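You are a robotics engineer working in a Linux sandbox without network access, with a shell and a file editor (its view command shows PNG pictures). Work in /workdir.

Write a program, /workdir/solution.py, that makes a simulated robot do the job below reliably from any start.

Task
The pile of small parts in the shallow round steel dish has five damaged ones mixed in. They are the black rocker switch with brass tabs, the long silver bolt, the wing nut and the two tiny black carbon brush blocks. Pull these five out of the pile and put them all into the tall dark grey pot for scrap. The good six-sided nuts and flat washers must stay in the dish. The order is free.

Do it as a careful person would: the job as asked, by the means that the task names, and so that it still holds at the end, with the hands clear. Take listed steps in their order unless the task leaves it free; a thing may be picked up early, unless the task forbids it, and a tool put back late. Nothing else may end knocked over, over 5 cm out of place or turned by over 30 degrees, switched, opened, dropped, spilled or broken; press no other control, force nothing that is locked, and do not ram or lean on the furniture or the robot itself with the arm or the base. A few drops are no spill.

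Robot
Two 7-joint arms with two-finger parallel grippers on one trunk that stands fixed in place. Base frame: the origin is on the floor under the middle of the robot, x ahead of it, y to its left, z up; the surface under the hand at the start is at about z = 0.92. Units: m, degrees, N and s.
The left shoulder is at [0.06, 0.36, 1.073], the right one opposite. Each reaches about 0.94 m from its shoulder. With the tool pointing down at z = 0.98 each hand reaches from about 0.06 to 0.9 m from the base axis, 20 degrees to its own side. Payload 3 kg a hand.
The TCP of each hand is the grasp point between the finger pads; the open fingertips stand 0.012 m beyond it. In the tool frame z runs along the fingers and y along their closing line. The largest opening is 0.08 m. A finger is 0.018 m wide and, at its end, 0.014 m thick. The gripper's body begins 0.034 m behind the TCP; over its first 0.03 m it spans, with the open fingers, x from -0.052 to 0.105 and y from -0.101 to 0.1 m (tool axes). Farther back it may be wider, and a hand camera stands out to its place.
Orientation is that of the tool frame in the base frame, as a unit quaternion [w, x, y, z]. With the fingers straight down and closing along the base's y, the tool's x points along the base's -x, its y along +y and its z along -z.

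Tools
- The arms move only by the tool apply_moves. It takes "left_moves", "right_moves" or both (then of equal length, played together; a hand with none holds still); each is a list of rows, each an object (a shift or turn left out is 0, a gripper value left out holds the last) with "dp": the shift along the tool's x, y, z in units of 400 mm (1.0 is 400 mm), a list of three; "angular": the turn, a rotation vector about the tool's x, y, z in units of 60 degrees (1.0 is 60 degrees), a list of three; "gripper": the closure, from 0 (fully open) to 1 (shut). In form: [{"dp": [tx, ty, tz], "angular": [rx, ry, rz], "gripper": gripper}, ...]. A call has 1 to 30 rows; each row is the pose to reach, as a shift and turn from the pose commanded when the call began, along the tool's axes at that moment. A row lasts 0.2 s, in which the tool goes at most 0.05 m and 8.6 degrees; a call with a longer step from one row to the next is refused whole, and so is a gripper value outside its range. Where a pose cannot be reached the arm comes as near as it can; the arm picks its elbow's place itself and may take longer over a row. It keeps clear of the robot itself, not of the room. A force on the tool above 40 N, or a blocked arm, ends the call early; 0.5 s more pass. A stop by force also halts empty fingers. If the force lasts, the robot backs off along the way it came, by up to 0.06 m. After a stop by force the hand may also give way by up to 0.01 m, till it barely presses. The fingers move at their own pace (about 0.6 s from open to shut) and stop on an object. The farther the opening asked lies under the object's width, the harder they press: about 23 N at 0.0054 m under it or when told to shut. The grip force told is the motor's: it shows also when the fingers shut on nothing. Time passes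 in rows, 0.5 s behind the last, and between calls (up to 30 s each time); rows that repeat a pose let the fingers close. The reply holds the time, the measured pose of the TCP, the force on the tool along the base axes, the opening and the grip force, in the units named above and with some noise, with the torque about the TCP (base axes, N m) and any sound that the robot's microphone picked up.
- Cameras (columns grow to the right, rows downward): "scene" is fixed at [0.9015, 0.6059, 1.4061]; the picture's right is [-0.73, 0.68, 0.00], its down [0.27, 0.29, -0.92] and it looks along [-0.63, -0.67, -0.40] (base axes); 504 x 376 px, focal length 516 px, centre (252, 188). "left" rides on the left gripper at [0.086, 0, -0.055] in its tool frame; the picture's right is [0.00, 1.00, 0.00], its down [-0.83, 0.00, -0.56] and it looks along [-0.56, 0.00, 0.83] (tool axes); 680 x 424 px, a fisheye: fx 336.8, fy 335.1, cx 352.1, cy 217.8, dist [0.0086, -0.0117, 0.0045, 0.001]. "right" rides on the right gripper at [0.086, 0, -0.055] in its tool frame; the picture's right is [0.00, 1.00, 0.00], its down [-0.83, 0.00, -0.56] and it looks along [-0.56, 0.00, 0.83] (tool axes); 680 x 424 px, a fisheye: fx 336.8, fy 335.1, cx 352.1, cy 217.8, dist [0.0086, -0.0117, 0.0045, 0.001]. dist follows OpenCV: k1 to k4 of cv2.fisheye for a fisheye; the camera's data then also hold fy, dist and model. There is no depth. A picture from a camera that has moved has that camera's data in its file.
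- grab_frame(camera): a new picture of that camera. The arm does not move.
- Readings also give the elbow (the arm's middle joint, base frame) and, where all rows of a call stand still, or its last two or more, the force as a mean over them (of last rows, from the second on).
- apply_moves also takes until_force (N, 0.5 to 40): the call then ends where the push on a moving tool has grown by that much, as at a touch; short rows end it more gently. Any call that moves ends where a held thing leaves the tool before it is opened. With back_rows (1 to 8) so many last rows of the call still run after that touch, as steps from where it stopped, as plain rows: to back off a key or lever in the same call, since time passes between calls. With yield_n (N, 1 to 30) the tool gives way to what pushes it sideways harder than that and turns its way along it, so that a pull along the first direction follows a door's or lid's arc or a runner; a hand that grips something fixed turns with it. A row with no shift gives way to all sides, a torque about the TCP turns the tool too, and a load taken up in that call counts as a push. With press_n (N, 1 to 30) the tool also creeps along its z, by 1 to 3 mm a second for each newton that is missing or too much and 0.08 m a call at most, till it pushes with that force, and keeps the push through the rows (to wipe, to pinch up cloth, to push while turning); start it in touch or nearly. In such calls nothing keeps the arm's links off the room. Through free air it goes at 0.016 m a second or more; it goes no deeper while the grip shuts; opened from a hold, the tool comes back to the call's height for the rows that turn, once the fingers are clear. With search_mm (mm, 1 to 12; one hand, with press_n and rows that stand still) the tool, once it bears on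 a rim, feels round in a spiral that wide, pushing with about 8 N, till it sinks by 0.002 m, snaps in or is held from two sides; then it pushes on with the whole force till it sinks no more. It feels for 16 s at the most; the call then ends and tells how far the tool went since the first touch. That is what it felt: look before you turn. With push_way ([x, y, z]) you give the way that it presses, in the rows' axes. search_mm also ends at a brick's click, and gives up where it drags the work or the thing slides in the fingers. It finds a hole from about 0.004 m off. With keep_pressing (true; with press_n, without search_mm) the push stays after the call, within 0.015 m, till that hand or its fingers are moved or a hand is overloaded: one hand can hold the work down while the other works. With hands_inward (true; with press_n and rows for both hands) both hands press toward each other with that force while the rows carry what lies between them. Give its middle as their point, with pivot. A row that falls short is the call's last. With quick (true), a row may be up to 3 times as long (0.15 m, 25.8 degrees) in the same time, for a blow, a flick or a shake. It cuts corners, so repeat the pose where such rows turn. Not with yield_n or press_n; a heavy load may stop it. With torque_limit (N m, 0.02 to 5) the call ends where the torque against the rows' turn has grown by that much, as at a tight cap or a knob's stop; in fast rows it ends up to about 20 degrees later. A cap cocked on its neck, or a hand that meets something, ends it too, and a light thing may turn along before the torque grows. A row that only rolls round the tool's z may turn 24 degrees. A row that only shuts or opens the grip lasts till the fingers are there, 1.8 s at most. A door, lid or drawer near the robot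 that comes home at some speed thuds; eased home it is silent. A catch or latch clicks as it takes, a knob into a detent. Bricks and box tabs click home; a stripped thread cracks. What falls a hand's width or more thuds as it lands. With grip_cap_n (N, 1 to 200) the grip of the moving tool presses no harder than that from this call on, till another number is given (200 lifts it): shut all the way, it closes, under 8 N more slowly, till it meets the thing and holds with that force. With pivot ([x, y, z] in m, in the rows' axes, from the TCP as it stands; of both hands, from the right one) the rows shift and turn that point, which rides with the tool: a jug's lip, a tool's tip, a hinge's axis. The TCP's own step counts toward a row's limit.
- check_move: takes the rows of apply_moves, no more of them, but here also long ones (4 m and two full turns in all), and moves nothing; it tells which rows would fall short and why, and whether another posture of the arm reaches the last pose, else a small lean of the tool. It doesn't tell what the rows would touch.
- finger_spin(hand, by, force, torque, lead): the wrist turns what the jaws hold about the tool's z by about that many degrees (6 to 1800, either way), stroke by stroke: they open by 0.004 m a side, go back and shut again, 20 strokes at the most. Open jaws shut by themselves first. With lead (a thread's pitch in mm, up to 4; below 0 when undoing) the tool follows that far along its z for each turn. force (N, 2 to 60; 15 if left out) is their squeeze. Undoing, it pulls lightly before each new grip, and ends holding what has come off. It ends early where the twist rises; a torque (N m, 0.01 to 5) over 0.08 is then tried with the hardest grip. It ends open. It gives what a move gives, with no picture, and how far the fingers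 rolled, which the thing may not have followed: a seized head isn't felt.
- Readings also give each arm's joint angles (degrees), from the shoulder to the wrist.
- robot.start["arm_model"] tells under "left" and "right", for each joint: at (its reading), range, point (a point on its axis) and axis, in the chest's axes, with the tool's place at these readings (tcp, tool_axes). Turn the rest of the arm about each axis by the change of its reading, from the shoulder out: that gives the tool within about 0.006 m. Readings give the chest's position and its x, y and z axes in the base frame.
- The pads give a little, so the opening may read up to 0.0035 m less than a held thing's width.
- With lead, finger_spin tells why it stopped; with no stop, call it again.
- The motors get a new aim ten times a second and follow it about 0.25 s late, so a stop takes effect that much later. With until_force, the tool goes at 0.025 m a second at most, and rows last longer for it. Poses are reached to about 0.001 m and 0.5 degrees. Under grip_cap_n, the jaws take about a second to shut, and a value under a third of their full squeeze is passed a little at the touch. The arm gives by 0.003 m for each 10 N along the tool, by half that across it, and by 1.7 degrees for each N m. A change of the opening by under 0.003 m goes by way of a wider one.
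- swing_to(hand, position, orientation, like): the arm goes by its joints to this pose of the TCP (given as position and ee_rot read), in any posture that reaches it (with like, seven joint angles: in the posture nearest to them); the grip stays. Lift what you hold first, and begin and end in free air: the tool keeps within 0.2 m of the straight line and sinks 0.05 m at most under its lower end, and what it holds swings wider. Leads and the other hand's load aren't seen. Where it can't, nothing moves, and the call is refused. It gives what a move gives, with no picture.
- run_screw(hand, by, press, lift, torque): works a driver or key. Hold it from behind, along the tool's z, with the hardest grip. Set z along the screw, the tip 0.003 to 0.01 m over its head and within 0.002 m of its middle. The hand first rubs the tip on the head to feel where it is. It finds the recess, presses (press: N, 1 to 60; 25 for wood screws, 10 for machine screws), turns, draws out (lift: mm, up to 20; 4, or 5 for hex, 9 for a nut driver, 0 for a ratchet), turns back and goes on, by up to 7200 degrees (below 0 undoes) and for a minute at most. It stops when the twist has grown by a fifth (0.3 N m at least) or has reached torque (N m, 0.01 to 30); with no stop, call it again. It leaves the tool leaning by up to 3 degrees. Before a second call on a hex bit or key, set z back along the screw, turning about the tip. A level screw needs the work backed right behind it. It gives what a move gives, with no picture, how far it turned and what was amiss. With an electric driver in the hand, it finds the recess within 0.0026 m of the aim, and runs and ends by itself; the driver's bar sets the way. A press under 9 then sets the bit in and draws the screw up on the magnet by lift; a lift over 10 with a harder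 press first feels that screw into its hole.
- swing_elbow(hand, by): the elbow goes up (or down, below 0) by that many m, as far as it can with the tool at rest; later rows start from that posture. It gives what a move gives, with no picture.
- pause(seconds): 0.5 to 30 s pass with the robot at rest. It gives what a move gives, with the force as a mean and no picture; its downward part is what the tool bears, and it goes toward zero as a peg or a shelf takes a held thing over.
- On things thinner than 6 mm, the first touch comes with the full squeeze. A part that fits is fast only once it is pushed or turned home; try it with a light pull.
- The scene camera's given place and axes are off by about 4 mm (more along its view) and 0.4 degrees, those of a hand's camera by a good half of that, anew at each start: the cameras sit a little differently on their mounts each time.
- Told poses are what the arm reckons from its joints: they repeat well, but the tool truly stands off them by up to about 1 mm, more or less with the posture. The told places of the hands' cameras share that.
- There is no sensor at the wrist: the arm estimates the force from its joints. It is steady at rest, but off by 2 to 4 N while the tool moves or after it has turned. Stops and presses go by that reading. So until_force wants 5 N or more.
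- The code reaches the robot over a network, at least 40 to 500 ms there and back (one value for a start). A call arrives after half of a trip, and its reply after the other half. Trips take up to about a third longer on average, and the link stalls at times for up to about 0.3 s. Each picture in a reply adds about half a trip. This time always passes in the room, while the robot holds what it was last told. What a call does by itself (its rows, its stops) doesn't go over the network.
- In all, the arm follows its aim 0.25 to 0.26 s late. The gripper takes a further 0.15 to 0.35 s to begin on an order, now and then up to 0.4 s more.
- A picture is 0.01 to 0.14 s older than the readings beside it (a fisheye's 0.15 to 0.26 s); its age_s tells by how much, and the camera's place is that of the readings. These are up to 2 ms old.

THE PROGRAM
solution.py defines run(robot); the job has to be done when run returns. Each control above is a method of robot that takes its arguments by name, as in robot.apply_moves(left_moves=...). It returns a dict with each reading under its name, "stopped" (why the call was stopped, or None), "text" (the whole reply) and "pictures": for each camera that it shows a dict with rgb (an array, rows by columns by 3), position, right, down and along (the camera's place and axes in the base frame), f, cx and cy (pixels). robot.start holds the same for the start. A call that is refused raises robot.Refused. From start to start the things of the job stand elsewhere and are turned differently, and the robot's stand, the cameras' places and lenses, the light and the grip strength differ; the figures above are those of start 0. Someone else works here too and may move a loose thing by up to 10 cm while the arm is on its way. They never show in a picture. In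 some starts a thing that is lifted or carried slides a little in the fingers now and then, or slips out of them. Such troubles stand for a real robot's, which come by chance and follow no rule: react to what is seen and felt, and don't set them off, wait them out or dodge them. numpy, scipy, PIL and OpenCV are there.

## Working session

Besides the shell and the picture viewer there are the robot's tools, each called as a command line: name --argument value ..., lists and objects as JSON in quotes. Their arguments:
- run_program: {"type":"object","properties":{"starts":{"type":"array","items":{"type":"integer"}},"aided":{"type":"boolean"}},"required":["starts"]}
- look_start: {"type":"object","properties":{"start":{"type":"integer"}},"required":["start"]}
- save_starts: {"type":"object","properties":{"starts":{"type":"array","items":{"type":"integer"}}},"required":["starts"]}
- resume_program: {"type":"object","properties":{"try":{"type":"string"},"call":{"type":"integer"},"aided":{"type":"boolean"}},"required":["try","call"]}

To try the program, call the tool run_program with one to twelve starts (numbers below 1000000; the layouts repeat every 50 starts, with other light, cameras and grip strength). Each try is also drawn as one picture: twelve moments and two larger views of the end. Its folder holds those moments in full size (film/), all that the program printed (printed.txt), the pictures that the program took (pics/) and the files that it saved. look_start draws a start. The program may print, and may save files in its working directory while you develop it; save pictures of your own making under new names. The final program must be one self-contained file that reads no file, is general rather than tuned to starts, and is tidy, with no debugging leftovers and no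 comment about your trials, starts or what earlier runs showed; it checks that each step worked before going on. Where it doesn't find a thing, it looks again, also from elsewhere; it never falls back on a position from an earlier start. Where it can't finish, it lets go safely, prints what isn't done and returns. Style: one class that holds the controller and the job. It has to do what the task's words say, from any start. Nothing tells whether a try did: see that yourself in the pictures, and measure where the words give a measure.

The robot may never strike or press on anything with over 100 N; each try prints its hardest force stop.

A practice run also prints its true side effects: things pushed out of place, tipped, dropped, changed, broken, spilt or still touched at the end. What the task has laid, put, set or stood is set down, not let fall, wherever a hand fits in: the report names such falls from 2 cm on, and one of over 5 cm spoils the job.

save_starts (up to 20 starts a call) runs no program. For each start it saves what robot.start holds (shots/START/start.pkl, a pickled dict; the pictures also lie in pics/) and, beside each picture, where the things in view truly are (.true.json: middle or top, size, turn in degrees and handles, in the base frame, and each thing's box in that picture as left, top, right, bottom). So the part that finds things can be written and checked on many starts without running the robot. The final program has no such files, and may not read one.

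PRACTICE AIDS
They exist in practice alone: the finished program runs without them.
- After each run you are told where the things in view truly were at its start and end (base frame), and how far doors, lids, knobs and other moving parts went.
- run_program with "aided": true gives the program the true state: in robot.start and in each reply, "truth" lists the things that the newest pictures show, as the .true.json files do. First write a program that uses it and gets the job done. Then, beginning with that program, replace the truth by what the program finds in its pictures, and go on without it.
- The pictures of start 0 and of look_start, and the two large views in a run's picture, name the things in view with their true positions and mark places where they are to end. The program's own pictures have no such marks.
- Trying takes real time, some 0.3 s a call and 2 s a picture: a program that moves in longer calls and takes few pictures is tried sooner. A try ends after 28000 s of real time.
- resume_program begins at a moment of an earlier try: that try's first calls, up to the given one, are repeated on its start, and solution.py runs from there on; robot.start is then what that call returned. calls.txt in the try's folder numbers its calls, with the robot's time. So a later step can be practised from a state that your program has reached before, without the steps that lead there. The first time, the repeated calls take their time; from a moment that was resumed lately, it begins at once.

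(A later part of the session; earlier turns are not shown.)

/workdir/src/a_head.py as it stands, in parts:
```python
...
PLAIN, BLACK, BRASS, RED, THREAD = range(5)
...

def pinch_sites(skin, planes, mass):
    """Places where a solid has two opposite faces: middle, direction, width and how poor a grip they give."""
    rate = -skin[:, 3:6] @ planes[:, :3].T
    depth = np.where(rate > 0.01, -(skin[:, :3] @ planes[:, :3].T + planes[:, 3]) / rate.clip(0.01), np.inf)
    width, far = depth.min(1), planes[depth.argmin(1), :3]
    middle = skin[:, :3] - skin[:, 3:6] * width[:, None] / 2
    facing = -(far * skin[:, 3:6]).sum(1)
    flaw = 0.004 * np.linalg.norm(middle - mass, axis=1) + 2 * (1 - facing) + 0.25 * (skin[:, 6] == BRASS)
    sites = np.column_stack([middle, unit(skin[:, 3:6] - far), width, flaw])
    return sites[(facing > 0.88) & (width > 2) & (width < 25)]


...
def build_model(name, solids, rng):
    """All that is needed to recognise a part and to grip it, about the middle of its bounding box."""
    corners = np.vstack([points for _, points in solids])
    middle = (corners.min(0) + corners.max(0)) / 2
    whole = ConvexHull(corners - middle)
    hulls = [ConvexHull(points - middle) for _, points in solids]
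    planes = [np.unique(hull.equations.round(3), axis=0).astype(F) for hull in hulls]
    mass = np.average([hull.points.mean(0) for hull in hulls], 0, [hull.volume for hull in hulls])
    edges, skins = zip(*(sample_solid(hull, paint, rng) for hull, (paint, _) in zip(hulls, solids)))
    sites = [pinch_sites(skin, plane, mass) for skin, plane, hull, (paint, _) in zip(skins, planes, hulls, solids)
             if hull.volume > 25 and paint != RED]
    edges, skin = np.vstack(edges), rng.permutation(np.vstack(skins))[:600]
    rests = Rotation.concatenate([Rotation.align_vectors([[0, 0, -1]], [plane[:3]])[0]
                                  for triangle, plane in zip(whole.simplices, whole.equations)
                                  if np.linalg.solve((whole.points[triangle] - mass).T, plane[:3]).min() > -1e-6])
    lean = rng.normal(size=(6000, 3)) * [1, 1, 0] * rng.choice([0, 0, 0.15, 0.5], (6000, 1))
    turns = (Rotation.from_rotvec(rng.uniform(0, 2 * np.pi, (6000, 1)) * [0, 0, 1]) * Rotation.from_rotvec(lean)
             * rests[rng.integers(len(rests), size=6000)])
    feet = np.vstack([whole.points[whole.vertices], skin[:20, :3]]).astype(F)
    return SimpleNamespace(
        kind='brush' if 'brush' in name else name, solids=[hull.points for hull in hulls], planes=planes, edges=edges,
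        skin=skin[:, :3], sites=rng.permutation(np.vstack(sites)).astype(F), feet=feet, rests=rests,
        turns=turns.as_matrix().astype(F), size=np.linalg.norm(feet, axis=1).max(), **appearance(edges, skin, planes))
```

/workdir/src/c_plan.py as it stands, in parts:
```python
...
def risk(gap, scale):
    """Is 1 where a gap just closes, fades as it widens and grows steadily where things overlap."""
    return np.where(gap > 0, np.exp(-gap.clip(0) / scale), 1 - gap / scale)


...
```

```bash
    return [SimpleNamespace(kind=model.kind, model=model, turn=t, place=p, score=s) for t, p, s in poses]


def placed(part, points):
    return points @ part.turn.T + part.place


def implausible(part, dish):
    """How much speaks against a pose that floats, is sunk in, or has a nut or washer standing high."""
    feet = placed(part, part.model.feet)
    under = ground(part.place, dish)
    gap = (feet[:, 2] - np.minimum(ground(feet, dish), under + 4)).min()
    height = feet[:, 2].max() - min(under, FLOOR)
    return 0.03 * max(0, -gap - 2) + 0.012 * max(0, gap - 3) + 0.008 * max(0, height - 10) * (part.kind in GOOD)


def overlaps(a, b):
    distance = np.linalg.norm(a.place - b.place)
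    if distance > a.model.size + b.model.size:
        return False
    deep = 0.2 if 'washer' in (a.kind, b.kind) else 1.0
    for one, two in ((a, b), (b, a)):
        local = (placed(two, two.model.skin[:200]) - one.place) @ one.turn
        depth = -np.min([(local @ plane[:, :3].T + plane[:, 3]).max(-1) for plane in one.model.planes], 0)
        if (depth > deep).mean() > 0.08:
            return True
    return distance < 3.5 and a.kind == b.kind


def settle(part, views, dish):
    """Lays a part that nearly rests on one of its faces onto that face, if the views agree."""
    downs = part.model.rests.inv().apply([0, 0, -1]) @ part.turn.T
    down = downs[downs[:, 2].argmin()]
    if down[2] < -np.cos(np.radians(14)):
        turn = Rotation.align_vectors([[0, 0, -1]], [down])[0].as_matrix() @ part.turn
        (turn,), (place,), (score,) = align(part.model, turn[None], part.place[None], views, 96,
                                            [2, 1.5, 1.5, 1, 1, 1], np.array([1, 1, 1, 0, 0, 1]))
        feet = part.model.feet @ turn.T + place
        if score > part.score - 0.025 and abs((feet[:, 2] - ground(feet, dish)).min()) < 1.5:
            part.turn, part.place = turn, place


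def erase_dish(view, dish):
    """Takes the circles of the dish out of a view."""
    rows, columns = np.indices(view.edge.shape)
    for radius, height in CIRCLES['dish']:
        (u, v), (beside, _) = (pixels(view, np.array([dish[0] + step, dish[1], height])) for step in (0, 1))
        offset = (rows - u + 1j * (columns - v) + 1e-6) / (beside - u)
        band = np.abs(np.abs(offset) - radius + 0.4) < 2.1
        along = (view.edge * np.conj(offset) ** 2).real < -0.6 * np.abs(view.edge * offset ** 2)
        view.edge[band & along] = 0
        view.paint[band, THREAD] *= 0.4
    spread(view)


def erase_part(view, part):
    """Takes what a part explains out of a view."""
    def drawn(points):
        return np.stack(pixels(view, placed(part, points))[::-1], -1).round().astype(np.int32)

    point, end = np.moveaxis(part.model.outline[seen_from(view, part.turn[None], part.place[None])[0]], 1, 0)
    stroke = (end - point) * part.model.size / 14
    lines, body = np.zeros((2, *view.edge.shape), np.uint8)
    cv2.polylines(lines, drawn(np.stack([point - stroke, point + stroke], 1)), False, 1, 4)
    for solid in part.model.solids:
        cv2.fillConvexPoly(body, cv2.convexHull(drawn(solid)), 1)
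    body = cv2.dilate(body, np.ones((5, 5))) > 0
    view.edge[lines > 0] = 0
    view.edge[body] *= 0.6
    view.paint[body, THREAD] *= 0.6
    if part.kind in ('switch', 'brush'):
        view.paint[body, BRASS:RED + 1] *= 0.2
    spread(view)


def find_parts(models, views, centre, radius, dish, expected, earlier, rng):
    """Explains the views part by part, the clearest first; a faint fit is only taken for a part that is expected."""
    found = []

    def wanted(kind, limit):
        return kind in GOOD or sum(part.kind == kind for part in found) < limit[kind]

    for view in views:
        erase_dish(view, dish)
    for bar, limit in ((SURE, SCRAP), (LEAST, expected)):
        pool = [part for model in models if wanted(model.kind, limit)
                for part in search(model, views, centre, radius, dish, earlier, rng)]
        for part in pool:
            part.doubt = implausible(part, dish)
        while True:
            pool = [part for part in pool if part.score - part.doubt > bar[part.kind] and wanted(part.kind, limit)
                    and not any(overlaps(part, other) for other in found)]
            if not pool:
                break
            pool.sort(key=lambda part: part.score - part.doubt - SURE[part.kind] + (part.kind == 'switch'))
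            best = pool.pop()
            settle(best, views, dish)
            best.score -= best.doubt
            found.append(best)
            for view in views:
                erase_part(view, best)
            for part in pool:
                part.score = match(part.model, part.turn[None], part.place[None], views, 1, 96)[0]
    return found


E
cat > src/c_plan.py <<'E'
# ---- Planning grips ----

def tool_axes(angles):
    """The tool's axes as columns, for yaw, pitch and roll counted from fingers straight down."""
    return Rotation.from_euler('ZYX', angles, degrees=True).as_matrix() @ DOWN


def shoulder(hand):
    return np.array([60, 360 * SIDES[hand], 1073.0])


def bearing(hand, point):
    x, y = np.subtract(point[:2], shoulder(hand)[:2])
    return np.degrees(np.arctan2(y, x))


def easy_yaw(hand, point):
    """The yaw at which the last wrist joint is in the middle of its range."""
    return bearing(hand, point) - 50 * SIDES[hand]


def spare_reach(hand, tcp, axes):
    """By how much the wrist could be farther from the shoulder."""
    return 795 - np.linalg.norm(tcp - 215 * axes[..., 2] - shoulder(hand), axis=-1)


def finger_thickness(height):
    return FINGER_END + (height - 27).clip(0, 9) * 0.95 + (height - 36).clip(0, 9) * 0.4


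def hand_gap(x, y, height, opening):
    """Distance of points, given across the tool and by their height over the fingertips, from the whole hand."""
    fingers = [np.abs(x) - HALF_FINGER, np.abs(y) - opening / 2 - finger_thickness(height), -height]
    palm = [np.abs(x) - 11 - height / 4, np.abs(y) - 106, PALM - 3 - height]
    camera_arm = [np.abs(x - 29) - 87, np.abs(y) - 22, PALM + 5 - height]
    return np.min([np.max(block, 0) for block in (fingers, palm, camera_arm)], 0)


def ground_gap(points, dish):
    """Distance of points from the dish and the bench."""
    radius, z = apart(points, dish), points[..., 2]
    inside = np.minimum(z - FLOOR - 0.5, np.maximum(FLOOR_RADIUS + WALL_SLOPE * (z - FLOOR) - radius, z - DISH_RIM - 1))
    outside = np.minimum(z - BENCH - 0.5, np.maximum(radius - DISH_RADIUS - 1, z - DISH_RIM - 1))
    return np.where(radius < DISH_RADIUS - 3, inside, outside)


def relief(part):
    """The edge points of a part that a finger can meet from above: place, normal of the flatter face, paint."""
    edges = part.model.edges
    one, two = edges[:, 6:9] @ part.turn.T, edges[:, 9:12] @ part.turn.T
    points = np.column_stack([placed(part, edges[:, :3]), np.where(one[:, 2:] > two[:, 2:], one, two), edges[:, 13]])
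    points = points[points[:, 5] > -0.3]
    points = points[np.argsort(-points[:, 2])]
    return points[np.unique((points[:, :3] // 1.5).astype(int), axis=0, return_index=True)[1]].astype(F)


def risk(gap, scale):
    """Is 1 where a gap just closes, fades as it widens and grows steadily where things overlap."""
    return np.where(gap > 0, np.exp(-gap.clip(0) / scale), 1 - gap / scale)


def rate_grips(grips, scene):
    """The risk of each grip, with the least and the greatest width that the fingers may meet.

    A grip is a row: the point midway between the fingertips, yaw, pitch, roll, the opening, and the slant
    of the way down along the closing line, by which a finger follows the wall and nudges the part off it.
    """
    tips, half, slant = grips[:, :3], grips[:, 6:7].astype(F) / 2, grips[:, 7:8].astype(F)
    axes = tool_axes(grips[:, 3:6])
    rows = (axes * [1, 1, -1]).transpose(2, 0, 1)
    frame = np.concatenate([rows, -(rows * tips).sum(-1, keepdims=True)], -1).astype(F)
    closing = frame[1, :, :3]

    def local(points):
        return frame @ np.vstack([points[:, :3].T, np.ones(len(points))]).astype(F)

    def clearance(x, beside, height):
        return np.maximum(np.maximum(np.abs(x) - HALF_FINGER, beside), 1.5 - 2 * height).min(1) - 0.4

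    # The pads have to cover two opposite faces and meet them squarely.
    x, y, height = local(scene.sites)
    covered = np.minimum(HALF_FINGER - np.abs(x), np.minimum(height, 22 - height))
    hold = 1.3 * risk(covered, 1.3) + 5 * (1 - np.abs(closing @ scene.sites[:, 3:6].T)) + scene.sites[:, 7]
    width = scene.sites[hold.argmin(1), 6]
    terms = {'hold': hold.min(1)}

    # The fingers have to pass the part itself; they may glance off faces that slope toward them.
    x, y, height = local(scene.own)
    between = (np.abs(x) < HALF_FINGER + 1.2) & (height > -1.2)
    low, high = np.where(between, y, 50).min(1), np.where(between, y, -50).max(1)
    span = np.maximum(high - low, width)
    passing = y - slant * height.clip(0, SLANTED)
    glancing = 5 * (closing @ scene.own[:, 3:6].T * np.sign(passing)).clip(0)
    beside = np.maximum(half - np.abs(passing) + glancing, np.abs(passing) - half - FINGER_END)
    terms['entry'] = risk(clearance(x, beside, height), 0.9)
    terms['fit'] = risk(grips[:, 6] - span - 1.2, 0.7) + 0.05 * (span - width) + 0.002 * (grips[:, 6] - width)
    terms['push'] = 0.025 * (np.maximum(high, -low) - half[:, 0]).clip(0) + 0.004 * np.abs(high + low)

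    # They must meet nothing else, neither on the way down nor while they close.
    x, y, height = local(scene.others)
    drift = slant * height.clip(0, SLANTED) / 2
    across = np.abs(y - drift)
    beside = np.maximum(across - half - finger_thickness(height), width[:, None] / 2 - across) - np.abs(drift)
    terms['others'] = risk(clearance(x, beside, height), 0.9)

    # A finger may just graze the dish; the rest of the hand keeps off the rims and the bench.
    corners = box([-HALF_FINGER, HALF_FINGER], [-1, 1], [0]) * np.hstack([half * 0 + 1, half + FINGER_END, half])[:, None]
    corners = tips[:, None] + corners @ axes.transpose(0, 2, 1)
    back = axes[:, None, :, 1] * slant[:, None] - axes[:, None, :, 2]
    gaps = [ground_gap(corners + back * distance, scene.dish).min(1) for distance in (0, 10, SLANTED)]
    terms['ground'] = risk(np.min(gaps, 0) + 0.9, 0.5)
    body = np.vstack([box([-20, 20], [-103, 103], [-PALM]), box([-55, 112], [-19, 19], [-PALM - 8])])
    x, y, height = local(scene.rims)
    gaps = [hand_gap(x, y - slant * height.clip(0, SLANTED) / 2, height, 2 * half).min(1) - 1,
            (body @ axes[:, 2].T).min(0) + tips[:, 2] - BENCH - 25]
    terms['rims'] = risk(np.min(gaps, 0), 0.9)

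    # Upright grips within easy reach come first, and none that has just failed.
    twist = np.abs((grips[:, 3] - easy_yaw(scene.hand, scene.middle) + 180) % 360 - 180)
    terms['lean'] = 0.12 * ((grips[:, 4:6] / 25) ** 2).sum(1) + 0.1 * np.abs(slant[:, 0])
    terms['arm'] = 0.0002 * twist + risk(145 - twist, 3) + risk(spare_reach(scene.hand, tips - TIP * axes[..., 2], axes), 4)
    terms['tried'] = sum(0.6 * np.exp(-((tips - old[:3]) ** 2).sum(1) / 16 - 6 * np.sin(np.radians(grips[:, 3] - old[3])) ** 2)
                         for old in scene.failed) + 0 * width
    scene.terms = terms
    return sum(terms.values()), width, span


def plan_grip(part, parts, dish, pot, hand, failed, rng):
    """The grip of least risk on a part, found by random search."""
    own, sites = relief(part), part.model.sites.copy()
    others = np.vstack([relief(other) for other in parts if other is not part] + [own[own[:, 6] == RED]])
    others = np.vstack([others[apart(others, part.place) < part.model.size + 32], np.zeros(7)])
    sites[:, :3], sites[:, 3:6] = placed(part, sites[:, :3]), sites[:, 3:6] @ part.turn.T
    sites = sites[np.argsort(np.abs(sites[:, 5]).clip(0.6), kind='stable')[:200]]
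    rims = np.vstack([turned([(DISH_RADIUS - 2, DISH_RIM)], 90) + [*dish, 0], turned([(50, POT_RIM)], 40) + [*pot, 0]])
    scene = SimpleNamespace(middle=part.place, own=own, others=others, sites=sites, rims=rims, dish=dish, hand=hand,
                            failed=failed)

    count = 3000
    seeds = sites[rng.integers(len(sites), size=count)]
    x, y, z = (seeds[:, 3:6] * rng.choice([-1, 1], (count, 1))).T
    angles = np.column_stack([np.degrees(np.arctan2(-x, y)) + rng.normal(0, 5, count),
                              rng.normal(0, 15, count) * rng.integers(2, size=count),
                              np.degrees(np.arcsin(z.clip(-0.6, 0.6))) * rng.uniform(0.4, 1, count)])
    tips = seeds[:, :3] + np.einsum('nij,nj->ni', tool_axes(angles), rng.uniform([-8, -3, 1.5], [8, 3, 8], (count, 3)))
    grips = np.column_stack([tips, angles, seeds[:, 6] + rng.uniform(3, 9, count), rng.choice([-0.3, 0, 0, 0.3], count)])
    cost = rate_grips(grips, scene)[0]
    for keep, tries, steps in ((72, 8, [1.5] * 10), (24, 16, [1] * 10), (6, 48, [0.7, 0.7, 0.5, 0.4, 0.3, 0.2, 0.2])):
        order = np.argsort(cost)
        sector = grips[order, 3] % 360 // 30
        crowding = np.log(np.tril(sector[:, None] == sector).sum(1))
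        grips = grips[order[np.argsort(cost[order] + 0.02 * keep * crowding)[:keep]]]
        for step in steps:
            kick = rng.normal(size=(keep, tries, 9)) * step * (rng.random((keep, tries, 9)) < 0.4)
            kick[:, 0] = 0
            shift, pads = kick[..., :3] * [1.5, 1, 1], kick[..., 3:5]
            shift[..., 1] += pads.mean(-1)
            shift = shift @ tool_axes(grips[:, 3:6]).transpose(0, 2, 1)
            trials = grips[:, None] + np.dstack([shift, kick[..., 5:8] * 4, np.diff(pads), kick[..., 8] * 0.1])
            trials[..., 4:] = trials[..., 4:].clip([-40, -35, 6, -0.4], [40, 35, 50, 0.4])
            costs = rate_grips(trials.reshape(-1, 8), scene)[0].reshape(keep, tries)
            grips, cost = trials[np.arange(keep), costs.argmin(1)], costs.min(1)
    row = grips[cost.argmin()]
    (cost,), (width,), (span,) = rate_grips(row[None], scene)
    return SimpleNamespace(part=part, row=row, cost=cost, width=width, span=span, terms=scene.terms)


def plan_release(load, opening, axes):
    """Where the TCP goes, from the middle of the pot's mouth, to be as deep as fingers and load safely fit.

    The load is given as points in the tool frame.
    """
    heights = np.arange(0, PALM + 1)
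    fingers = np.array([[x, side * (opening / 2 + thickness), TIP - height] for x in (-HALF_FINGER, HALF_FINGER)
                        for side in (-1, 1) for height, thickness in zip(heights, finger_thickness(heights))])
    points = (np.vstack([load, fingers]) @ axes.T).astype(F)
    deepest = min(PALM - TIP - 4 - 60 * np.hypot(*axes[:2, 2]), POT_RIM - BENCH - 30 + points[:, 2].min())
    for depth in np.arange(deepest, -TIP, -1):
        middle, radius = cv2.minEnclosingCircle(points[points[:, 2] < depth + 2, :2])
        if radius < POT_BORE - 4.5:
            break
    return np.array([-middle[0], -middle[1], -depth])


E
cat > src/d_job.py <<'E'
class ScrapSorter:
    """Moves the arms, looks through their cameras and does the job."""

    def __init__(self, robot):
        self.robot, self.reading = robot, robot.start
        self.rng = np.random.default_rng(0)
        self.models = [build_model(name, solids, self.rng) for name, solids in shapes().items()]
        self.hand = 'left'
        self.yaws = dict.fromkeys(SIDES, 0.0)
        self.mounts = {}
        self.dish = self.pot = None
        self.to_do = SCRAP.copy()
        self.pile = []
        self.failed = []
        self.drops = []

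    # ---- Controller ----

    def pose(self):
        """The measured place of the TCP, then yaw, pitch and roll; the yaw counts whole turns too."""
        w, x, y, z = self.reading[self.hand + '_ee_rot']
        angles = Rotation.from_matrix(Rotation.from_quat([x, y, z, w]).as_matrix() @ DOWN).as_euler('ZYX', degrees=True)
        angles[0] += 360 * round((self.yaws[self.hand] - angles[0]) / 360)
        return np.r_[np.array(self.reading[self.hand + '_position']) * 1000, angles]

    def opening(self):
        return self.reading[self.hand + '_opening'] * 1000

    def send(self, rows, **limits):
        self.reading = self.robot.apply_moves(**{self.hand + '_moves': rows}, **limits)
        return not self.reading['stopped']

    def move(self, goal, step=40, rest=0, **limits):
        """Goes straight to a pose, by step in each row. Returns False if the arm was stopped on the way."""
        start = self.pose()
        count = int(max(np.linalg.norm((goal - start)[:3]) / step, np.abs(goal - start)[3:].sum() / 7.5)) + 1
        path = np.linspace(start, goal, count + 1)[[*range(1, count + 1), *[count] * rest]]
        for leg in np.array_split(path, len(path) // 21 + 1):
            here = self.pose()
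            axes = tool_axes(here[3:])
            shifts = (leg[:, :3] - here[:3]) @ axes / 400
            turns = Rotation.from_matrix(axes.T @ tool_axes(leg[:, 3:])).as_rotvec(degrees=True) / 60
            self.yaws[self.hand] = leg[:, 3].mean()
            if not self.send([{'dp': dp, 'angular': turn} for dp, turn in zip(shifts.tolist(), turns.tolist())], **limits):
                return False
        return True

    def set_fingers(self, opening):
        self.send([{'gripper': float(np.clip(1 - opening / 80, 0, 1))}] * 3)

    def rise(self, height=TRAVEL, step=40):
        goal = self.pose()
        goal[2] = height
        return self.pose()[2] > height - 2 or self.move(goal, step)

    def stance(self, point, yaw):
        """The pose at a point that is nearest to this yaw and leans outward no more than the reach needs."""
        easy = easy_yaw(self.hand, point)
        yaw = np.clip(yaw, easy - 140, easy + 140)
        outward = np.radians(yaw - bearing(self.hand, point))
        for lean in range(0, 31, 2):
            angles = [yaw, -lean * np.cos(outward), -lean * np.sin(outward)]
            if spare_reach(self.hand, np.array(point), tool_axes(angles)) > 0:
                break
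        return np.r_[point, angles]

    def park(self):
        self.rise()
        self.move(self.stance([300, 420 * SIDES[self.hand], 1280], 0))

    def choose_hand(self):
        """Changes to the other arm if that reaches the dish and the pot clearly better."""
        need = {hand: max(apart(self.dish, shoulder(hand)) + 70, apart(self.pot, shoulder(hand))) for hand in SIDES}
        best = min(need, key=need.get)
        if need[self.hand] > max(780, need[best] + 20):
            self.park()
            self.hand = best

    # ---- Looking ----

    def mount(self):
        return self.mounts.get(self.hand, np.zeros(6))

    def look(self):
        return self.robot.grab_frame(camera=self.hand)['pictures'][self.hand]

    def look_from(self, point, yaw, step=40):
        """A picture from this place; a move that a stop cuts short is taken up again."""
        self.rise()
        for _ in range(2):
            if self.move(self.stance(point, yaw), step, rest=2):
                break
        return self.look()

    def locate(self, name, last=None):
        """Finds the dish or the pot from one lookout after another and makes sure of it from close by."""
        lookouts = [] if last is None else [([*last, 1150], self.pose()[3] + turn) for turn in (0, 90, -90)]
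        lookouts += [([x, y * SIDES[self.hand], 1270], 0) for x, y in ((330, 120), (480, 120), (260, 380), (450, -80))]
        for point, yaw in lookouts:
            guess, fit = find_vessel(name, [self.look_from(point, yaw)], self.mount(), [point[0] + 100, point[1]], 380)
            if fit > 0.22 and apart(guess, shoulder(self.hand)) < 920:
                middle, fit = find_vessel(name, [self.look_from([*guess, 1120], yaw)], self.mount(), guess, 30)
                if fit > 0.27:
                    return middle
        raise RuntimeError(f'the {name} is nowhere to be seen')

    def sight(self, name, near, reach):
        """The middle of the dish or the pot if a picture from here shows it within reach of a place, else None."""
        middle, fit = find_vessel(name, [self.look()], self.mount(), near, reach + 6)
        return middle if fit > 0.2 and apart(middle, near) < reach else None

    def circle_round(self, centre, height, inset=0):
        """Pictures of a place from six sides; inset brings the camera nearer to straight above it."""
        yaws = easy_yaw(self.hand, centre) + np.linspace(-130, 130, 6) + self.rng.uniform(-10, 10)
        if abs(yaws[-1] - self.pose()[3]) < abs(yaws[0] - self.pose()[3]):
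            yaws = yaws[::-1]
        ahead = np.column_stack([np.cos(np.radians(yaws)), np.sin(np.radians(yaws))])
        return [self.look_from([*(centre + inset * way), height], yaw) for way, yaw in zip(ahead, yaws)]

    def recognise(self, pictures, centre, level, radius, earlier=()):
        views = [make_view(picture, self.mount(), [*centre, level + 6], radius + 20, 0.4) for picture in pictures]
        return find_parts(self.models, views, centre, radius, self.dish, self.to_do, earlier, self.rng)

    def survey_dish(self):
        """Brings the place of the dish and the list of the parts in it up to date."""
        before = self.dish
        for _ in range(4):
            self.choose_hand()
            if self.hand in self.mounts:
                pictures = self.circle_round(self.dish, TRAVEL)
            else:
                higher = self.look_from([*self.dish, 1120], 0)
                pictures = self.circle_round(self.dish, TRAVEL)
                self.mounts[self.hand] = calibrate([higher, *pictures], self.dish)
            middle, fit = find_vessel('dish', pictures, self.mount(), self.dish, 21)
            if fit > 0.2:
                self.dish = middle
                for part in self.pile:
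                    part.place = part.place + [*(middle - before), 0]
                self.pile = self.recognise(pictures, middle, FLOOR, 70, self.pile)
                return
            self.dish = self.locate('dish', self.dish)
        raise RuntimeError('the dish cannot be seen clearly')

    def survey_bench(self, centre):
        """The parts around a place on the bench."""
        return self.recognise(self.circle_round(centre, TRAVEL), centre, BENCH, 70)

    # ---- Handling ----

    def pick(self, grip):
        """Takes a part up. Returns its outline in the tool frame, or None if the hand comes up empty."""
        tips, angles, (opening, slant) = grip.row[:3], grip.row[3:6].copy(), grip.row[6:]
        angles[0] += 360 * round((easy_yaw(self.hand, tips) - angles[0]) / 360)
        axes = tool_axes(angles)
        tcp = tips - TIP * axes[:, 2]

        def short_by(distance):
            return np.r_[tcp - distance * axes[:, 2] + min(distance, SLANTED) * slant * axes[:, 1], angles]

        overhead = short_by(55)
        overhead[2] = TRAVEL + 120 * np.hypot(*axes[:2, 2]) ** 2
        self.rise(overhead[2])
        self.set_fingers(opening)
        if not (self.move(overhead) and self.move(short_by(55), 10, rest=2, until_force=2 * TOUCH)):
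            self.rise()
            self.pot = self.locate('pot', self.pot)
            return None
        if apart(grip.part.place, self.dish) < DISH_RADIUS and self.sight('dish', self.dish, 5) is None:
            self.rise()
            return None

        if self.move(short_by(SLANTED), 5, until_force=TOUCH):
            self.move(short_by(0), 2.5, until_force=TOUCH)
        missing = (tcp - self.pose()[:3]) @ axes[:, 2]
        if missing < 2:
            self.set_fingers(0)
            width = self.opening()
            if max(1, grip.width - 4) < width < grip.span + 0.8:
                load = (placed(grip.part, grip.part.model.feet) - tcp) @ axes
                self.drops.append(tcp[:2])
                if self.rise(tcp[2] + 25, 5) and self.rise(step=20) and self.holds(width):
                    self.drops.pop()
                    return load
            self.set_fingers(opening if self.pose()[2] < tcp[2] + 5 else 0)
        self.failed.append(grip.row)
        if self.pose()[2] < short_by(SLANTED)[2]:
            self.move(short_by(SLANTED), 8)
        self.rise()
        if missing > 15:
            self.pot = self.locate('pot', self.pot)
        return None

    def holds(self, width):
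        return self.opening() > max(0.8, width / 3)

    def deliver(self, load):
        """Carries the part to the pot and lets it go deep inside. Returns whether it was seen to get there."""
        width = self.opening()
        height = max(TRAVEL, POT_RIM + 16 + load[:, 2].max())
        self.rise(height, 20)
        for attempt in range(5):
            over = self.stance([*self.pot, height], self.pose()[3])
            offset = plan_release(load, width + 7, tool_axes(over[3:]))
            over[:2] += offset[:2]
            self.move(over, 25, rest=2)
            if not self.holds(width):
                return False
            middle = self.sight('pot', self.pot, 15)
            if middle is None:
                self.pot = self.locate('pot', self.pot)
                continue
            over[:2] += middle - self.pot
            self.pot = middle
            inside = np.r_[over[:2], POT_RIM + offset[2] + 5 * attempt, over[3:]]
            if self.move(over, 10) and self.move(inside, 5, until_force=TOUCH):
                self.set_fingers(width + 7)
                self.set_fingers(0)
                if not self.holds(width):
                    self.move(over, 15, rest=2)
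                    return self.sight('pot', self.pot, 15) is not None
            self.rise(height, 15)
        raise RuntimeError('a part cannot be brought into the pot')

    # ---- The job ----

    def fetch(self, targets, parts):
        """Takes the target with the safest grip to the pot; the switch waits till no heavy part can land on it."""
        grips = [plan_grip(part, parts, self.dish, self.pot, self.hand, self.failed, self.rng) for part in targets]
        heavy_left = self.to_do['bolt'] + self.to_do['wing nut'] > 0
        grip = min(grips, key=lambda grip: grip.cost + 0.5 * (heavy_left and grip.part.kind == 'switch'))
        load = self.pick(grip)
        if load is None:
            return
        if self.deliver(load):
            self.to_do -= Counter([grip.part.kind])
        else:
            self.drops.append(self.pose()[:2])

    def scrap_among(self, parts, bar):
        return [part for part in parts if part.kind in SCRAP and part.score > bar[part.kind]
                and apart(part.place, self.pot) > POT_BORE + 4]

    def work(self):
        self.hand = 'right'
        self.park()
        self.hand = 'left'
        self.pot = self.locate('pot')
        self.dish = self.locate('dish')
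        for _ in range(20):
            self.survey_dish()
            parts = self.pile
            targets = self.scrap_among(parts, SURE)
            if not targets and not self.to_do:
                return
            if not targets and self.drops:
                parts = self.survey_bench(self.drops[-1])
                targets = self.scrap_among(parts, LEAST)
            if not targets:
                parts = self.pile
                targets = self.scrap_among(parts, LEAST)
            if targets:
                self.fetch(targets, parts)

    def run(self):
        try:
            self.work()
        except (RuntimeError, self.robot.Refused) as trouble:
            print('Giving up:', trouble)
        self.park()
        if self.to_do:
            print('Not done; not seen to reach the pot:', ', '.join(self.to_do.elements()))
        else:
            print('Done: the five damaged parts are in the pot.')


E
cat > src/e_run.py <<'E'
def run(robot):
    ScrapSorter(robot).run()
E
cat > src/e_dev.py <<'E'
import pickle, time
np.set_printoptions(suppress=True, precision=1, linewidth=200)
CFG = dict(__CFG__)
_plan = plan_grip
NOTES = []
def note(*a):
    NOTES.append(' '.join(str(x) for x in a))
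    open('notes.txt', 'w').write('\n'.join(NOTES) + '\n')
def plan_grip(part, parts, dish, *a):
    g = _plan(part, parts, dish, *a)
    note('   plan %-8s %.2f at %s ang %s op %.1f sl %.2f w %.1f/%.1f | %s' % (part.kind, g.cost, (g.row[:3] - [*dish, 934]).round(1), ((g.row[3:6] + 180) % 360 - 180).round(), g.row[6], g.row[7], g.width, g.span,
         ' '.join('%s %.2f' % (k, v[0]) for k, v in g.terms.items() if v[0] > .045)))
    return g
_fv = find_vessel
def find_vessel(name, pictures, mount, near, reach):
    m, f = _fv(name, pictures, mount, near, reach)
    tr = [np.array(t['centre'][:2]) * 1000 for p in pictures for t in p.get('truth', []) if name in t['name']]
    note('   see', name, len(pictures), m.round(1), '%.2f' % f, 'err %s' % (m - tr[-1]).round(1) if tr else '')
    return m, f
TRUE = {'spare switch': 'switch', 'used carbon brush': 'brush', 'worn carbon brush': 'brush', 'bolt': 'bolt', 'wing nut': 'wing nut', 'nut': 'nut', 'washer': 'washer'}
class Dev(ScrapSorter):
    def __init__(self, robot):
        super().__init__(robot)
        self.log = []; self.ev = []; self.calls = 0
        self.drng = np.random.default_rng(int(abs(robot.start['left_position'][0] * 1e6 + robot.start['pictures']['scene']['position'][0] * 1e5)))
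        self.inject = CFG.get('drops', 0)
    def look(self):
        r = self.robot.grab_frame(camera=self.hand); p = r['pictures'][self.hand]; p['truth'] = r.get('truth', []); self.calls += 1
        return p
    def send(self, rows, **limits):
        ok = super().send(rows, **limits); self.calls += 1
        if not ok:
            note('   STOP call', self.calls, 't', self.reading['clock'], self.reading['stopped'][:110], self.pose().round(1))
            self.ev.append('slip' if 'left the tool' in self.reading['stopped'] else 'stop')
        return ok
    def recognise(self, pictures, centre, level, radius, *a):
        parts = super().recognise(pictures, centre, level, radius, *a)
        T = []
        for p in pictures[::-1]:
            for t in p['truth']:
                if t['name'] in TRUE and not any(t['name'] == o['name'] and (t['name'] not in GOOD or np.linalg.norm(np.subtract(t['centre'], o['centre'])) < .004) for o in T): T.append(t)
        o = []; hit = set()
        for p in parts:
            s = '%s%d' % (p.kind[:3], p.score * 100)
            if p.kind in SCRAP: s += str((p.place - [*self.dish, 934]).round().astype(int).tolist()).replace(' ', '')
            if T:
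                c = p.place + (p.turn @ [0, 2.3, 0] if p.kind == 'switch' else 0)
                d = [np.linalg.norm((np.array(t['centre']) * 1000 - c) * [1, 1, .5]) if TRUE[t['name']] == p.kind else 99 for t in T]
                if min(d) < 5: hit.add(int(np.argmin(d))); s += '/%.1f' % min(d) if min(d) > 2 else ''
                else: s = 'FALSE:' + s; self.ev.append('F' + p.kind[:3])
            o.append(s)
        for i, t in enumerate(T):
            c = np.array(t['centre']) * 1000
            if i not in hit and apart(c, centre) < radius: o.append('MISS:' + t['name'][:4] + str((c - [*self.dish, 934]).round().astype(int).tolist())); self.ev.append('M' + t['name'][:3])
        note('survey', len(self.log), 'call', self.calls, 't', self.reading['clock'], 'at', (centre - self.dish).round(), ' '.join(o))
        if CFG.get('keep', 1):
            self.log.append(dict(pics=pictures, mount=self.mount(), centre=centre, level=level, radius=radius, dish=self.dish, pot=self.pot, hand=self.hand, truth=T, to_do=dict(self.to_do),
                                 parts=[(self.models.index(p.model) if 0 else [m is p.model for m in self.models].index(True), p.turn, p.place, p.score) for p in parts]))
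            pickle.dump(self.log, open('log.pkl', 'wb'))
        return parts
    def set_fingers(self, opening):
        super().set_fingers(opening)
        if opening == 0 and self.pose()[2] < 975: note('   shut %.1f' % self.opening(), 'at', (self.pose()[:3] + TIP * tool_axes(self.pose()[3:])[:, 2] - [*self.dish, 934]).round(1), 'F', self.reading[self.hand + '_ft_force'])
    def pick(self, grip):
        load = super().pick(grip)
        note('  pick', grip.part.kind, '%.2f' % grip.cost, 'OK %.1f' % self.opening() if load is not None else 'FAILED', 'call', self.calls)
        self.ev.append('%s%s%d' % ('+' if load is not None else '!!', grip.part.kind[:3], grip.cost * 100))
        return load
    def deliver(self, load):
        if self.inject and self.drng.random() < CFG.get('p', .5):
            self.inject -= 1
            p = self.pose(); u = self.pot - p[:2]; L = np.linalg.norm(u)
            q = p.copy(); q[:2] += u / L * min(self.drng.uniform(*CFG.get('far', (0, 60))), L) + self.drng.normal(size=2) * CFG.get('side', 8); q[3] += self.drng.normal() * 15
            q[2] = max(TRAVEL, POT_RIM + 16 + load[:, 2].max())
            self.move(self.stance(q[:3], q[3]), 25); self.set_fingers(self.opening() + 15); self.set_fingers(0)
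            note('  injected drop at', (q[:2] - self.dish).round()); self.ev.append('DROP')
            return False
        ok = super().deliver(load)
        note('  deliver', ok, 'call', self.calls)
        if not ok: self.ev.append('lost')
        return ok
def run(robot):
    t = time.process_time()
    d = Dev(robot)
    d.run()
    print(' '.join(d.ev), '| clock', d.reading['clock'], 'cpu %.0f' % (time.process_time() - t))
E
cat > mkdev.sh <<'E'
#!/bin/bash
# usage: mkdev.sh "cfg" | mkdev.sh final
cd /workdir
cat src/a_head.py src/b_eye.py src/c_plan.py src/d_job.py src/e_run.py > work.py
if [ "$1" = final ]; then cp work.py solution.py; else
(cat src/a_head.py src/b_eye.py src/c_plan.py src/d_job.py; sed "s/__CFG__/$1/" src/e_dev.py) > solution.py; fi
python3 -m py_compile solution.py && wc -l solution.py
E
chmod +x mkdev.sh; ./mkdev.sh "drops=0"
cat > t5.py <<'E'
import work as W, pickle, glob, time, numpy as np, sys
from work import *
np.set_printoptions(suppress=True,precision=2,linewidth=200); cv2.setNumThreads(1)
rng=np.random.default_rng(0); t=time.time()
M=[build_model(k,s,rng) for k,s in shapes().items()]; print(time.time()-t)
D=pickle.load(open('data/012_13_0s0.pkl','rb'))
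d0=np.array([t for t in D['truth'] if 'dish' in t['name']][0]['centre'][:2])*1000
print(calibrate(D['pics'],d0),D['mount'])
dish,fit=find_vessel('dish',D['pics'],D['mount'],d0+[5,8],21); print(dish-d0,fit)
t=time.time()
views=[make_view(p,D['mount'],[*dish,940],90,.4) for p in D['pics']]
P=find_parts(M,views,dish,70,dish,SCRAP,[],rng); print(time.time()-t,[(p.kind,round(float(p.score),2)) for p in P])
for p in P:
    if p.kind in SCRAP:
        t=time.time(); g=plan_grip(p,P,dish,dish+[0,300],'left',[],rng); print(p.kind,round(time.time()-t,1),g.cost,g.row-[*dish,934,0,0,0,0,0])
        A=tool_axes(g.row[3:6]); load=(placed(p,p.model.feet)-g.row[:3]+TIP*A[:,2])@A; print(plan_release(load,g.width+6,tool_axes([0,0,0])))
E
export OMP_NUM_THREADS=1 OPENBLAS_NUM_THREADS=1; python3 t5.py
```

```text
1090 solution.py
0.9705367088317871
[-0.73  0.24  1.1   0.    0.   -0.  ] [-0.89  1.33 -5.25 -0.    0.   -0.  ]
[ 0.55 -0.2 ] 0.5808682818161814
8.460105180740356 [('switch', 0.44), ('washer', 0.75), ('washer', 0.68), ('washer', 0.6), ('nut', 0.53), ('brush', 0.36), ('wing nut', 0.44), ('nut', 0.47), ('bolt', 0.34), ('nut', 0.45), ('brush', 0.26)]
switch 0.8 0.40692497597948146 [-17.19 -37.8   12.83 -90.12  15.46  -0.9   26.14   0.04]
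[ -0.   -0.  -26.7]
brush 0.3 0.18993261761155047 [-28.25  28.96   6.5  -90.34 -12.88   1.37  13.72   0.01]
[ -0.   -0.  -29.7]
wing nut 0.6 0.6124171331988492 [-45.48   9.07  12.05 -83.75  -3.8  -10.96   8.09  -0.3 ]
[ -0.   -0.  -29.7]
bolt 0.7 0.3838715709370291 [ 38.84 -23.04  13.72 180.55   8.06   1.28  13.46  -0.01]
[ 2.11 16.45 11.3 ]
brush 0.4 0.8423595128027775 [-28.97 -23.24  13.93 180.6   26.88   0.26  19.62   0.01]
[ -0.   -0.  -29.7]
```

```bash
cd /workdir; python3 - <<'E'
import re
def sub(f,a,b):
    s=open(f).read(); assert s.count(a)==1,(f,a,s.count(a)); open(f,'w').write(s.replace(a,b))
sub('src/a_head.py',"def pinch_sites(skin, planes, mass):","def pinch_sites(skin, planes, mass, size):")
sub('src/a_head.py',"flaw = 0.004 * np.linalg.norm(middle - mass, axis=1) +","flaw = size / 3000 * np.linalg.norm(middle - mass, axis=1) +")
sub('src/a_head.py',"""    sites = [pinch_sites(skin, plane, mass) for skin, plane, hull, (paint, _) in zip(skins, planes, hulls, solids)
             if hull.volume > 25 and paint != RED]
""","""    size = np.linalg.norm(whole.points, axis=1).max()
    sites = [pinch_sites(skin, plane, mass, size) for skin, plane, hull, (paint, _) in zip(skins, planes, hulls, solids)
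             if hull.volume > 25 and paint != RED]
""")
sub('src/a_head.py',"size=np.linalg.norm(feet, axis=1).max(), **","size=size, **")
sub('src/c_plan.py',"""    terms['push'] =""","""    terms['bulk'] = risk(72 - np.maximum(y.max(1), half[:, 0] + 18) - np.maximum(-y.min(1), half[:, 0] + 18), 3)
    terms['push'] =""")
E
./mkdev.sh "drops=0"; export OMP_NUM_THREADS=1 OPENBLAS_NUM_THREADS=1; python3 t5.py
```

```text
1092 solution.py
0.9796104431152344
[-0.73  0.24  1.1   0.    0.   -0.  ] [-0.89  1.33 -5.25 -0.    0.   -0.  ]
[ 0.55 -0.2 ] 0.5808682818161814
9.248501777648926 [('switch', 0.44), ('washer', 0.75), ('washer', 0.68), ('washer', 0.58), ('nut', 0.53), ('brush', 0.36), ('wing nut', 0.44), ('nut', 0.47), ('bolt', 0.34), ('nut', 0.45), ('brush', 0.25)]
switch 0.7 0.48543410906212725 [-18.33 -37.91  12.63 -90.26  14.6   -0.76  23.03   0.01]
[ -0.   -0.  -26.7]
brush 0.3 0.18635882672747534 [-28.2   29.17   6.58 -90.53 -12.2    1.47  13.41  -0.  ]
[ -0.   -0.  -29.7]
wing nut 0.4 0.6546328047335455 [-45.68   8.69  12.38 -84.35  -2.45 -11.14   8.53  -0.23]
[ -0.   -0.  -29.7]
bolt 0.5 0.8729969533422265 [ 41.33  -1.89   4.26 -92.16  -0.57   0.05  13.83   0.33]
[ -0.   -0.  -29.7]
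brush 0.4 0.8435204196201601 [ -29.61  -23.05   13.53 -180.78   28.04   -0.32   15.46   -0.06]
[ -0.   -0.  -29.7]
```

run_program --starts '[0]' --aided true

```text
start 0: the program ran to its end; ended at 480 s after 237 calls; force stops 0; side effects: none; picture: runs/017_start0/film.png
truly, at the start (base frame, m): spare switch middle [0.502, -0.08, 0.941], turned 90.0 degrees; steel quench pot middle [0.576, 0.261, 0.968], turned 11.0 degrees; bolt middle [0.569, -0.048, 0.943], turned 88.0 degrees; worn carbon brush middle [0.486, -0.076, 0.941], turned 91.0 degrees; used carbon brush middle [0.492, -0.017, 0.942], turned 90.0 degrees; wing nut middle [0.472, -0.05, 0.944], turned 90.0 degrees; nut middle [0.538, -0.095, 0.938], turned 90.0 degrees; nut middle [0.519, -0.062, 0.938], turned 90.0 degrees; washer middle [0.55, -0.064, 0.935], turned 90.0 degrees; steel parts dish middle [0.52, -0.05, 0.941], turned 90.0 degrees; nut middle [0.519, -0.038, 0.938], turned 90.0 degrees; washer middle [0.55, -0.036, 0.935], turned 90.0 degrees; washer middle [0.532, -0.006, 0.935], turned 90.0 degrees; dusting brush middle [0.66, -0.41, 0.928], turned 98.0 degrees; top right small parts cabinet drawer middle [0.4, -0.644, 1.089], slid to 0.0 (shut 0.0, open 0.125); steel flat bar middle [0.59, -0.51, 0.924], turned 90.0 degrees
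truly, at the end (base frame, m): steel quench pot middle [0.576, 0.262, 0.968], turned 10.0 degrees; top right small parts cabinet drawer middle [0.4, -0.644, 1.089], slid to 0.0 (shut 0.0, open 0.125); middle right small parts cabinet drawer middle [0.4, -0.644, 1.018], slid to 0.0 (shut 0.0, open 0.125); top middle small parts cabinet drawer middle [0.4, -0.74, 1.089], slid to 0.0 (shut 0.0, open 0.125); bottom right small parts cabinet drawer middle [0.4, -0.644, 0.948], slid to 0.0 (shut 0.0, open 0.125); middle middle small parts cabinet drawer middle [0.4, -0.74, 1.018], slid to 0.0 (shut 0.0, open 0.125)
truly, parts that move: top right small parts cabinet drawer slides from 0 (shut) to 125 (open) mm: 0 at the start, 0 to 0 on the way, 0 at the end; middle right small parts cabinet drawer slides from 0 (shut) to 125 (open) mm: 0 at the start, 0 to 0 on the way, 0 at the end; top middle small parts cabinet drawer slides from 0 (shut) to 125 (open) mm: 0 at the start, 0 to 0 on the way, 0 at the end; bottom right small parts cabinet drawer slides from 0 (shut) to 125 (open) mm: 0 at the start, 0 to 0 on the way, 0 at the end; middle middle small parts cabinet drawer slides from 0 (shut) to 125 (open) mm: 0 at the start, 0 to 0 on the way, 0 at the end; combination pliers handle turns from 0 (shut) to 32 (open) degrees: 0 at the start, 0 to 0 on the way, 0 at the end; spare switch rocker turns from -10 (shut) to 10 (open) degrees: -10 at the start, -10 to -9.9 on the way, -10 at the end; brush box flap turns from 0 (shut) to 130 (open) degrees: -0 at the start, -0 to -0 on the way, -0 at the end
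Done: the five damaged parts are in the pot.
+bru18 +win59 !!bru72 +bru88 slip lost +swi29 +bol95 +bru19 | clock 479.7 cpu 111
```

```bash
cd /workdir; cut -c1-230 runs/017_start0/notes.txt
```

```text
   see pot 1 [574.4 256.6] 0.36 err [-1.6 -4.4]
   see pot 1 [577.1 257.6] 0.63 err [ 1.1 -3.4]
   see dish 1 [518.2 -51.8] 0.30 err [-1.8 -1.8]
   see dish 1 [521.5 -53.6] 0.50 err [ 1.5 -3.6]
   see dish 6 [520.4 -50.5] 0.57 err [ 0.4 -0.5]
survey 0 call 23 t 31.7 at [0. 0.] swi43[-16,-30,7] was73 was65 was57 bru35[-28,33,8] nut49 win41[-48,0,9] nut48 nut43 bol28[48,2,7] bru22[-34,-27,7]
   plan switch   0.50 at [-18.2 -37.9  12.6] ang [-90.  15.  -0.] op 23.6 sl 0.01 w 17.4/17.4 | hold 0.30 entry 0.06 lean 0.05
   plan brush    0.19 at [-28.2  29.1   6.4] ang [-89. -14.   0.] op 13.2 sl 0.00 w 6.0/6.1 | hold 0.05
   plan wing nut 0.63 at [-44.9   8.8  10.4] ang [-85.   4. -11.] op 9.7 sl -0.40 w 3.0/3.6 | hold 0.30 entry 0.11 ground 0.07 lean 0.07
   plan bolt     1.04 at [41.1 -2.2  5.4] ang [-91.  -4.   1.] op 15.1 sl 0.33 w 9.2/9.4 | hold 0.31 entry 0.33 push 0.16 ground 0.15
   plan brush    0.85 at [-28.6 -22.8  13.8] ang [-177.   29.    1.] op 16.5 sl 0.00 w 3.4/6.8 | hold 0.43 fit 0.19 lean 0.16
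   see dish 1 [521.  -49.7] 0.33 err [1.  0.3]
   shut 5.3 at [-28.1  29.2   6.2] F [-0.1, 0.4, -0.4]
  pick brush 0.19 OK 5.3 call 33
   see pot 1 [576.7 260.7] 0.52 err [ 0.7 -0.3]
   see pot 1 [577.1 260.7] 0.53 err [ 1.1 -0.3]
  deliver True call 42
   see dish 6 [520.3 -50.4] 0.57 err [ 0.3 -0.4]
survey 1 call 54 t 97.0 at [0. 0.] swi42[-16,-30,7] was71 was62 was58 nut53 nut49 win40[-48,0,9] nut45 bol28[48,2,7] bru22[-34,-27,7]
   plan switch   0.49 at [-18.4 -32.1  13.4] ang [-88.  21.   5.] op 25.1 sl -0.04 w 17.4/17.4 | hold 0.30 lean 0.09
   plan wing nut 0.60 at [-45.    9.   10.2] ang [-84.   4. -11.] op 9.2 sl -0.40 w 3.0/3.6 | hold 0.27 entry 0.10 ground 0.08 lean 0.07
   plan bolt     0.88 at [41.8 -1.8  5.2] ang [-91.  -2.   3.] op 14.0 sl 0.35 w 9.2/9.5 | hold 0.20 entry 0.28 push 0.15 ground 0.16
   plan brush    0.85 at [-28.8 -23.3  13.7] ang [-178.   29.    1.] op 16.5 sl -0.02 w 3.4/6.7 | hold 0.43 fit 0.19 lean 0.17
   see dish 1 [520.5 -50.1] 0.71 err [ 0.5 -0.1]
   shut 2.0 at [-45.7   8.5  10.7] F [-0.2, -0.9, -0.8]
  pick wing nut 0.60 OK 2.0 call 65
   see pot 1 [576.6 261. ] 0.55 err [ 0.6 -0. ]
   see pot 1 [576.6 260.8] 0.52 err [ 0.6 -0.2]
  deliver True call 74
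   see dish 6 [520.3 -50.4] 0.56 err [ 0.3 -0.4]
survey 2 call 86 t 160.1 at [0. 0.] swi43[-16,-30,7] was75 was60 was56 nut51 nut50 nut45 bol28[48,2,7] bru24[-34,-27,6]
   plan switch   0.46 at [-17.3  -9.8   8.1] ang [-97.  -1.   2.] op 25.8 sl 0.01 w 17.4/18.0 | hold 0.30 fit 0.05 others 0.06
   plan bolt     0.84 at [40.8 -1.1  4.1] ang [-92.   1.   2.] op 15.6 sl 0.35 w 9.2/9.7 | hold 0.09 entry 0.28 push 0.17 ground 0.21
   plan brush    0.72 at [-40.2 -23.5  10.2] ang [-180.  -10.    7.] op 13.1 sl -0.00 w 3.4/6.6 | hold 0.39 fit 0.18
   see dish 1 [521.1 -50.2] 0.53 err [ 1.1 -0.2]
   shut 7.5 at [-40.4 -23.4   9.7] F [-2.1, 2.3, -0.1]
  pick brush 0.72 FAILED call 97
   see dish 6 [520.  -50.7] 0.55 err [-0.  -0.7]
survey 3 call 109 t 205.7 at [0. 0.] swi42[-16,-30,7] was76 was64 was54 nut51 nut50 nut46 bol27[48,2,7] bru23[-34,-27,6]
   plan switch   0.46 at [-17.5  -9.8   7.9] ang [-96.  -1.   1.] op 25.9 sl 0.03 w 17.4/17.9 | hold 0.29 others 0.07
   plan bolt     1.06 at [40.2 -1.5  4. ] ang [-91.  -1.  -0.] op 16.2 sl 0.32 w 9.2/9.7 | hold 0.17 entry 0.39 push 0.18 ground 0.23
   plan brush    0.89 at [-28.6 -23.6  13.4] ang [-178.   28.    1.] op 16.7 sl -0.01 w 3.4/7.4 | hold 0.44 fit 0.22 lean 0.15
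   see dish 1 [519.5 -51.2] 0.76 err [-0.5 -1.2]
   shut 7.0 at [-28.9 -24.3  14. ] F [0.3, 0.1, 1.6]
  pick brush 0.89 OK 7.3 call 120
   STOP call 122 t 243.9 stopped in row 7 (left hand): the held thing left the tool; the commanded pose is now the measured one [ 517.4   43.  1054.3 -178.5   18.5    0.5]
  deliver False call 122
   see dish 6 [520.1 -50.7] 0.53 err [ 0.1 -0.7]
survey 4 call 134 t 259.4 at [0. 0.] swi45[-15,-29,7] was77 was63 was57 nut52 nut48 nut44 bol27[48,2,7]
   plan switch   0.30 at [-18.2 -10.2   8.5] ang [-88.   0.   2.] op 24.9 sl -0.01 w 17.4/17.6 | hold 0.20
   plan bolt     0.92 at [40.9 -1.9  4.5] ang [-91.  -3.  -1.] op 14.7 sl 0.31 w 9.2/9.5 | hold 0.11 entry 0.34 push 0.16 ground 0.22
   see dish 1 [520.1 -50.5] 0.65 err [ 0.1 -0.5]
   shut 17.0 at [-18.   -9.5   8.5] F [-1.3, 0.4, -0.9]
  pick switch 0.30 OK 17.0 call 143
   see pot 1 [577.1 260.7] 0.53 err [ 1.1 -0.3]
   see pot 1 [577.5 261.4] 0.52 err [ 1.5 -0.6]
  deliver True call 152
   see dish 6 [520.1 -50.6] 0.54 err [ 0.1 -0.6]
survey 5 call 164 t 320.2 at [0. 0.] was77 was63 was62 nut52 nut50 nut49 bol29[48,2,7]
   plan bolt     0.96 at [41.8 -0.7  5.4] ang [-91.   1.   3.] op 14.8 sl 0.24 w 9.2/9.7 | hold 0.25 entry 0.30 push 0.15 ground 0.19
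   see dish 1 [520.6 -50.6] 0.57 err [ 0.6 -0.6]
   shut 8.5 at [42.4 -0.9  6.4] F [-0.2, 0.4, 3.6]
  pick bolt 0.96 OK 8.5 call 173
   see pot 1 [577.5 261.5] 0.53 err [ 1.5 -0.5]
   see pot 1 [577.4 261.2] 0.53 err [ 1.4 -0.8]
  deliver True call 182
   see dish 6 [520.2 -50.5] 0.50 err [ 0.2 -0.5]
survey 6 call 194 t 382.0 at [0. 0.] was77 was59 was58 nut53 nut52 nut48
survey 7 call 206 t 405.1 at [-3. 94.] was52 bru33[32,92,-11]
   plan brush    0.19 at [ 32.   85.1 -11.7] ang [-92.  -4.  -0.] op 22.9 sl -0.02 w 7.8/7.9 | hold 0.07
   shut 7.0 at [ 32.5  85.2 -11.4] F [-1.0, 1.7, -0.3]
  pick brush 0.19 OK 7.0 call 214
   see pot 1 [577.2 261.4] 0.49 err [ 1.2 -0.6]
   see pot 1 [577.3 261.4] 0.50 err [ 1.3 -0.6]
  deliver True call 223
   see dish 6 [520.2 -50.6] 0.53 err [ 0.2 -0.6]
survey 8 call 235 t 462.0 at [0. 0.] was74 was65 was57 nut51 nut48 nut47
```

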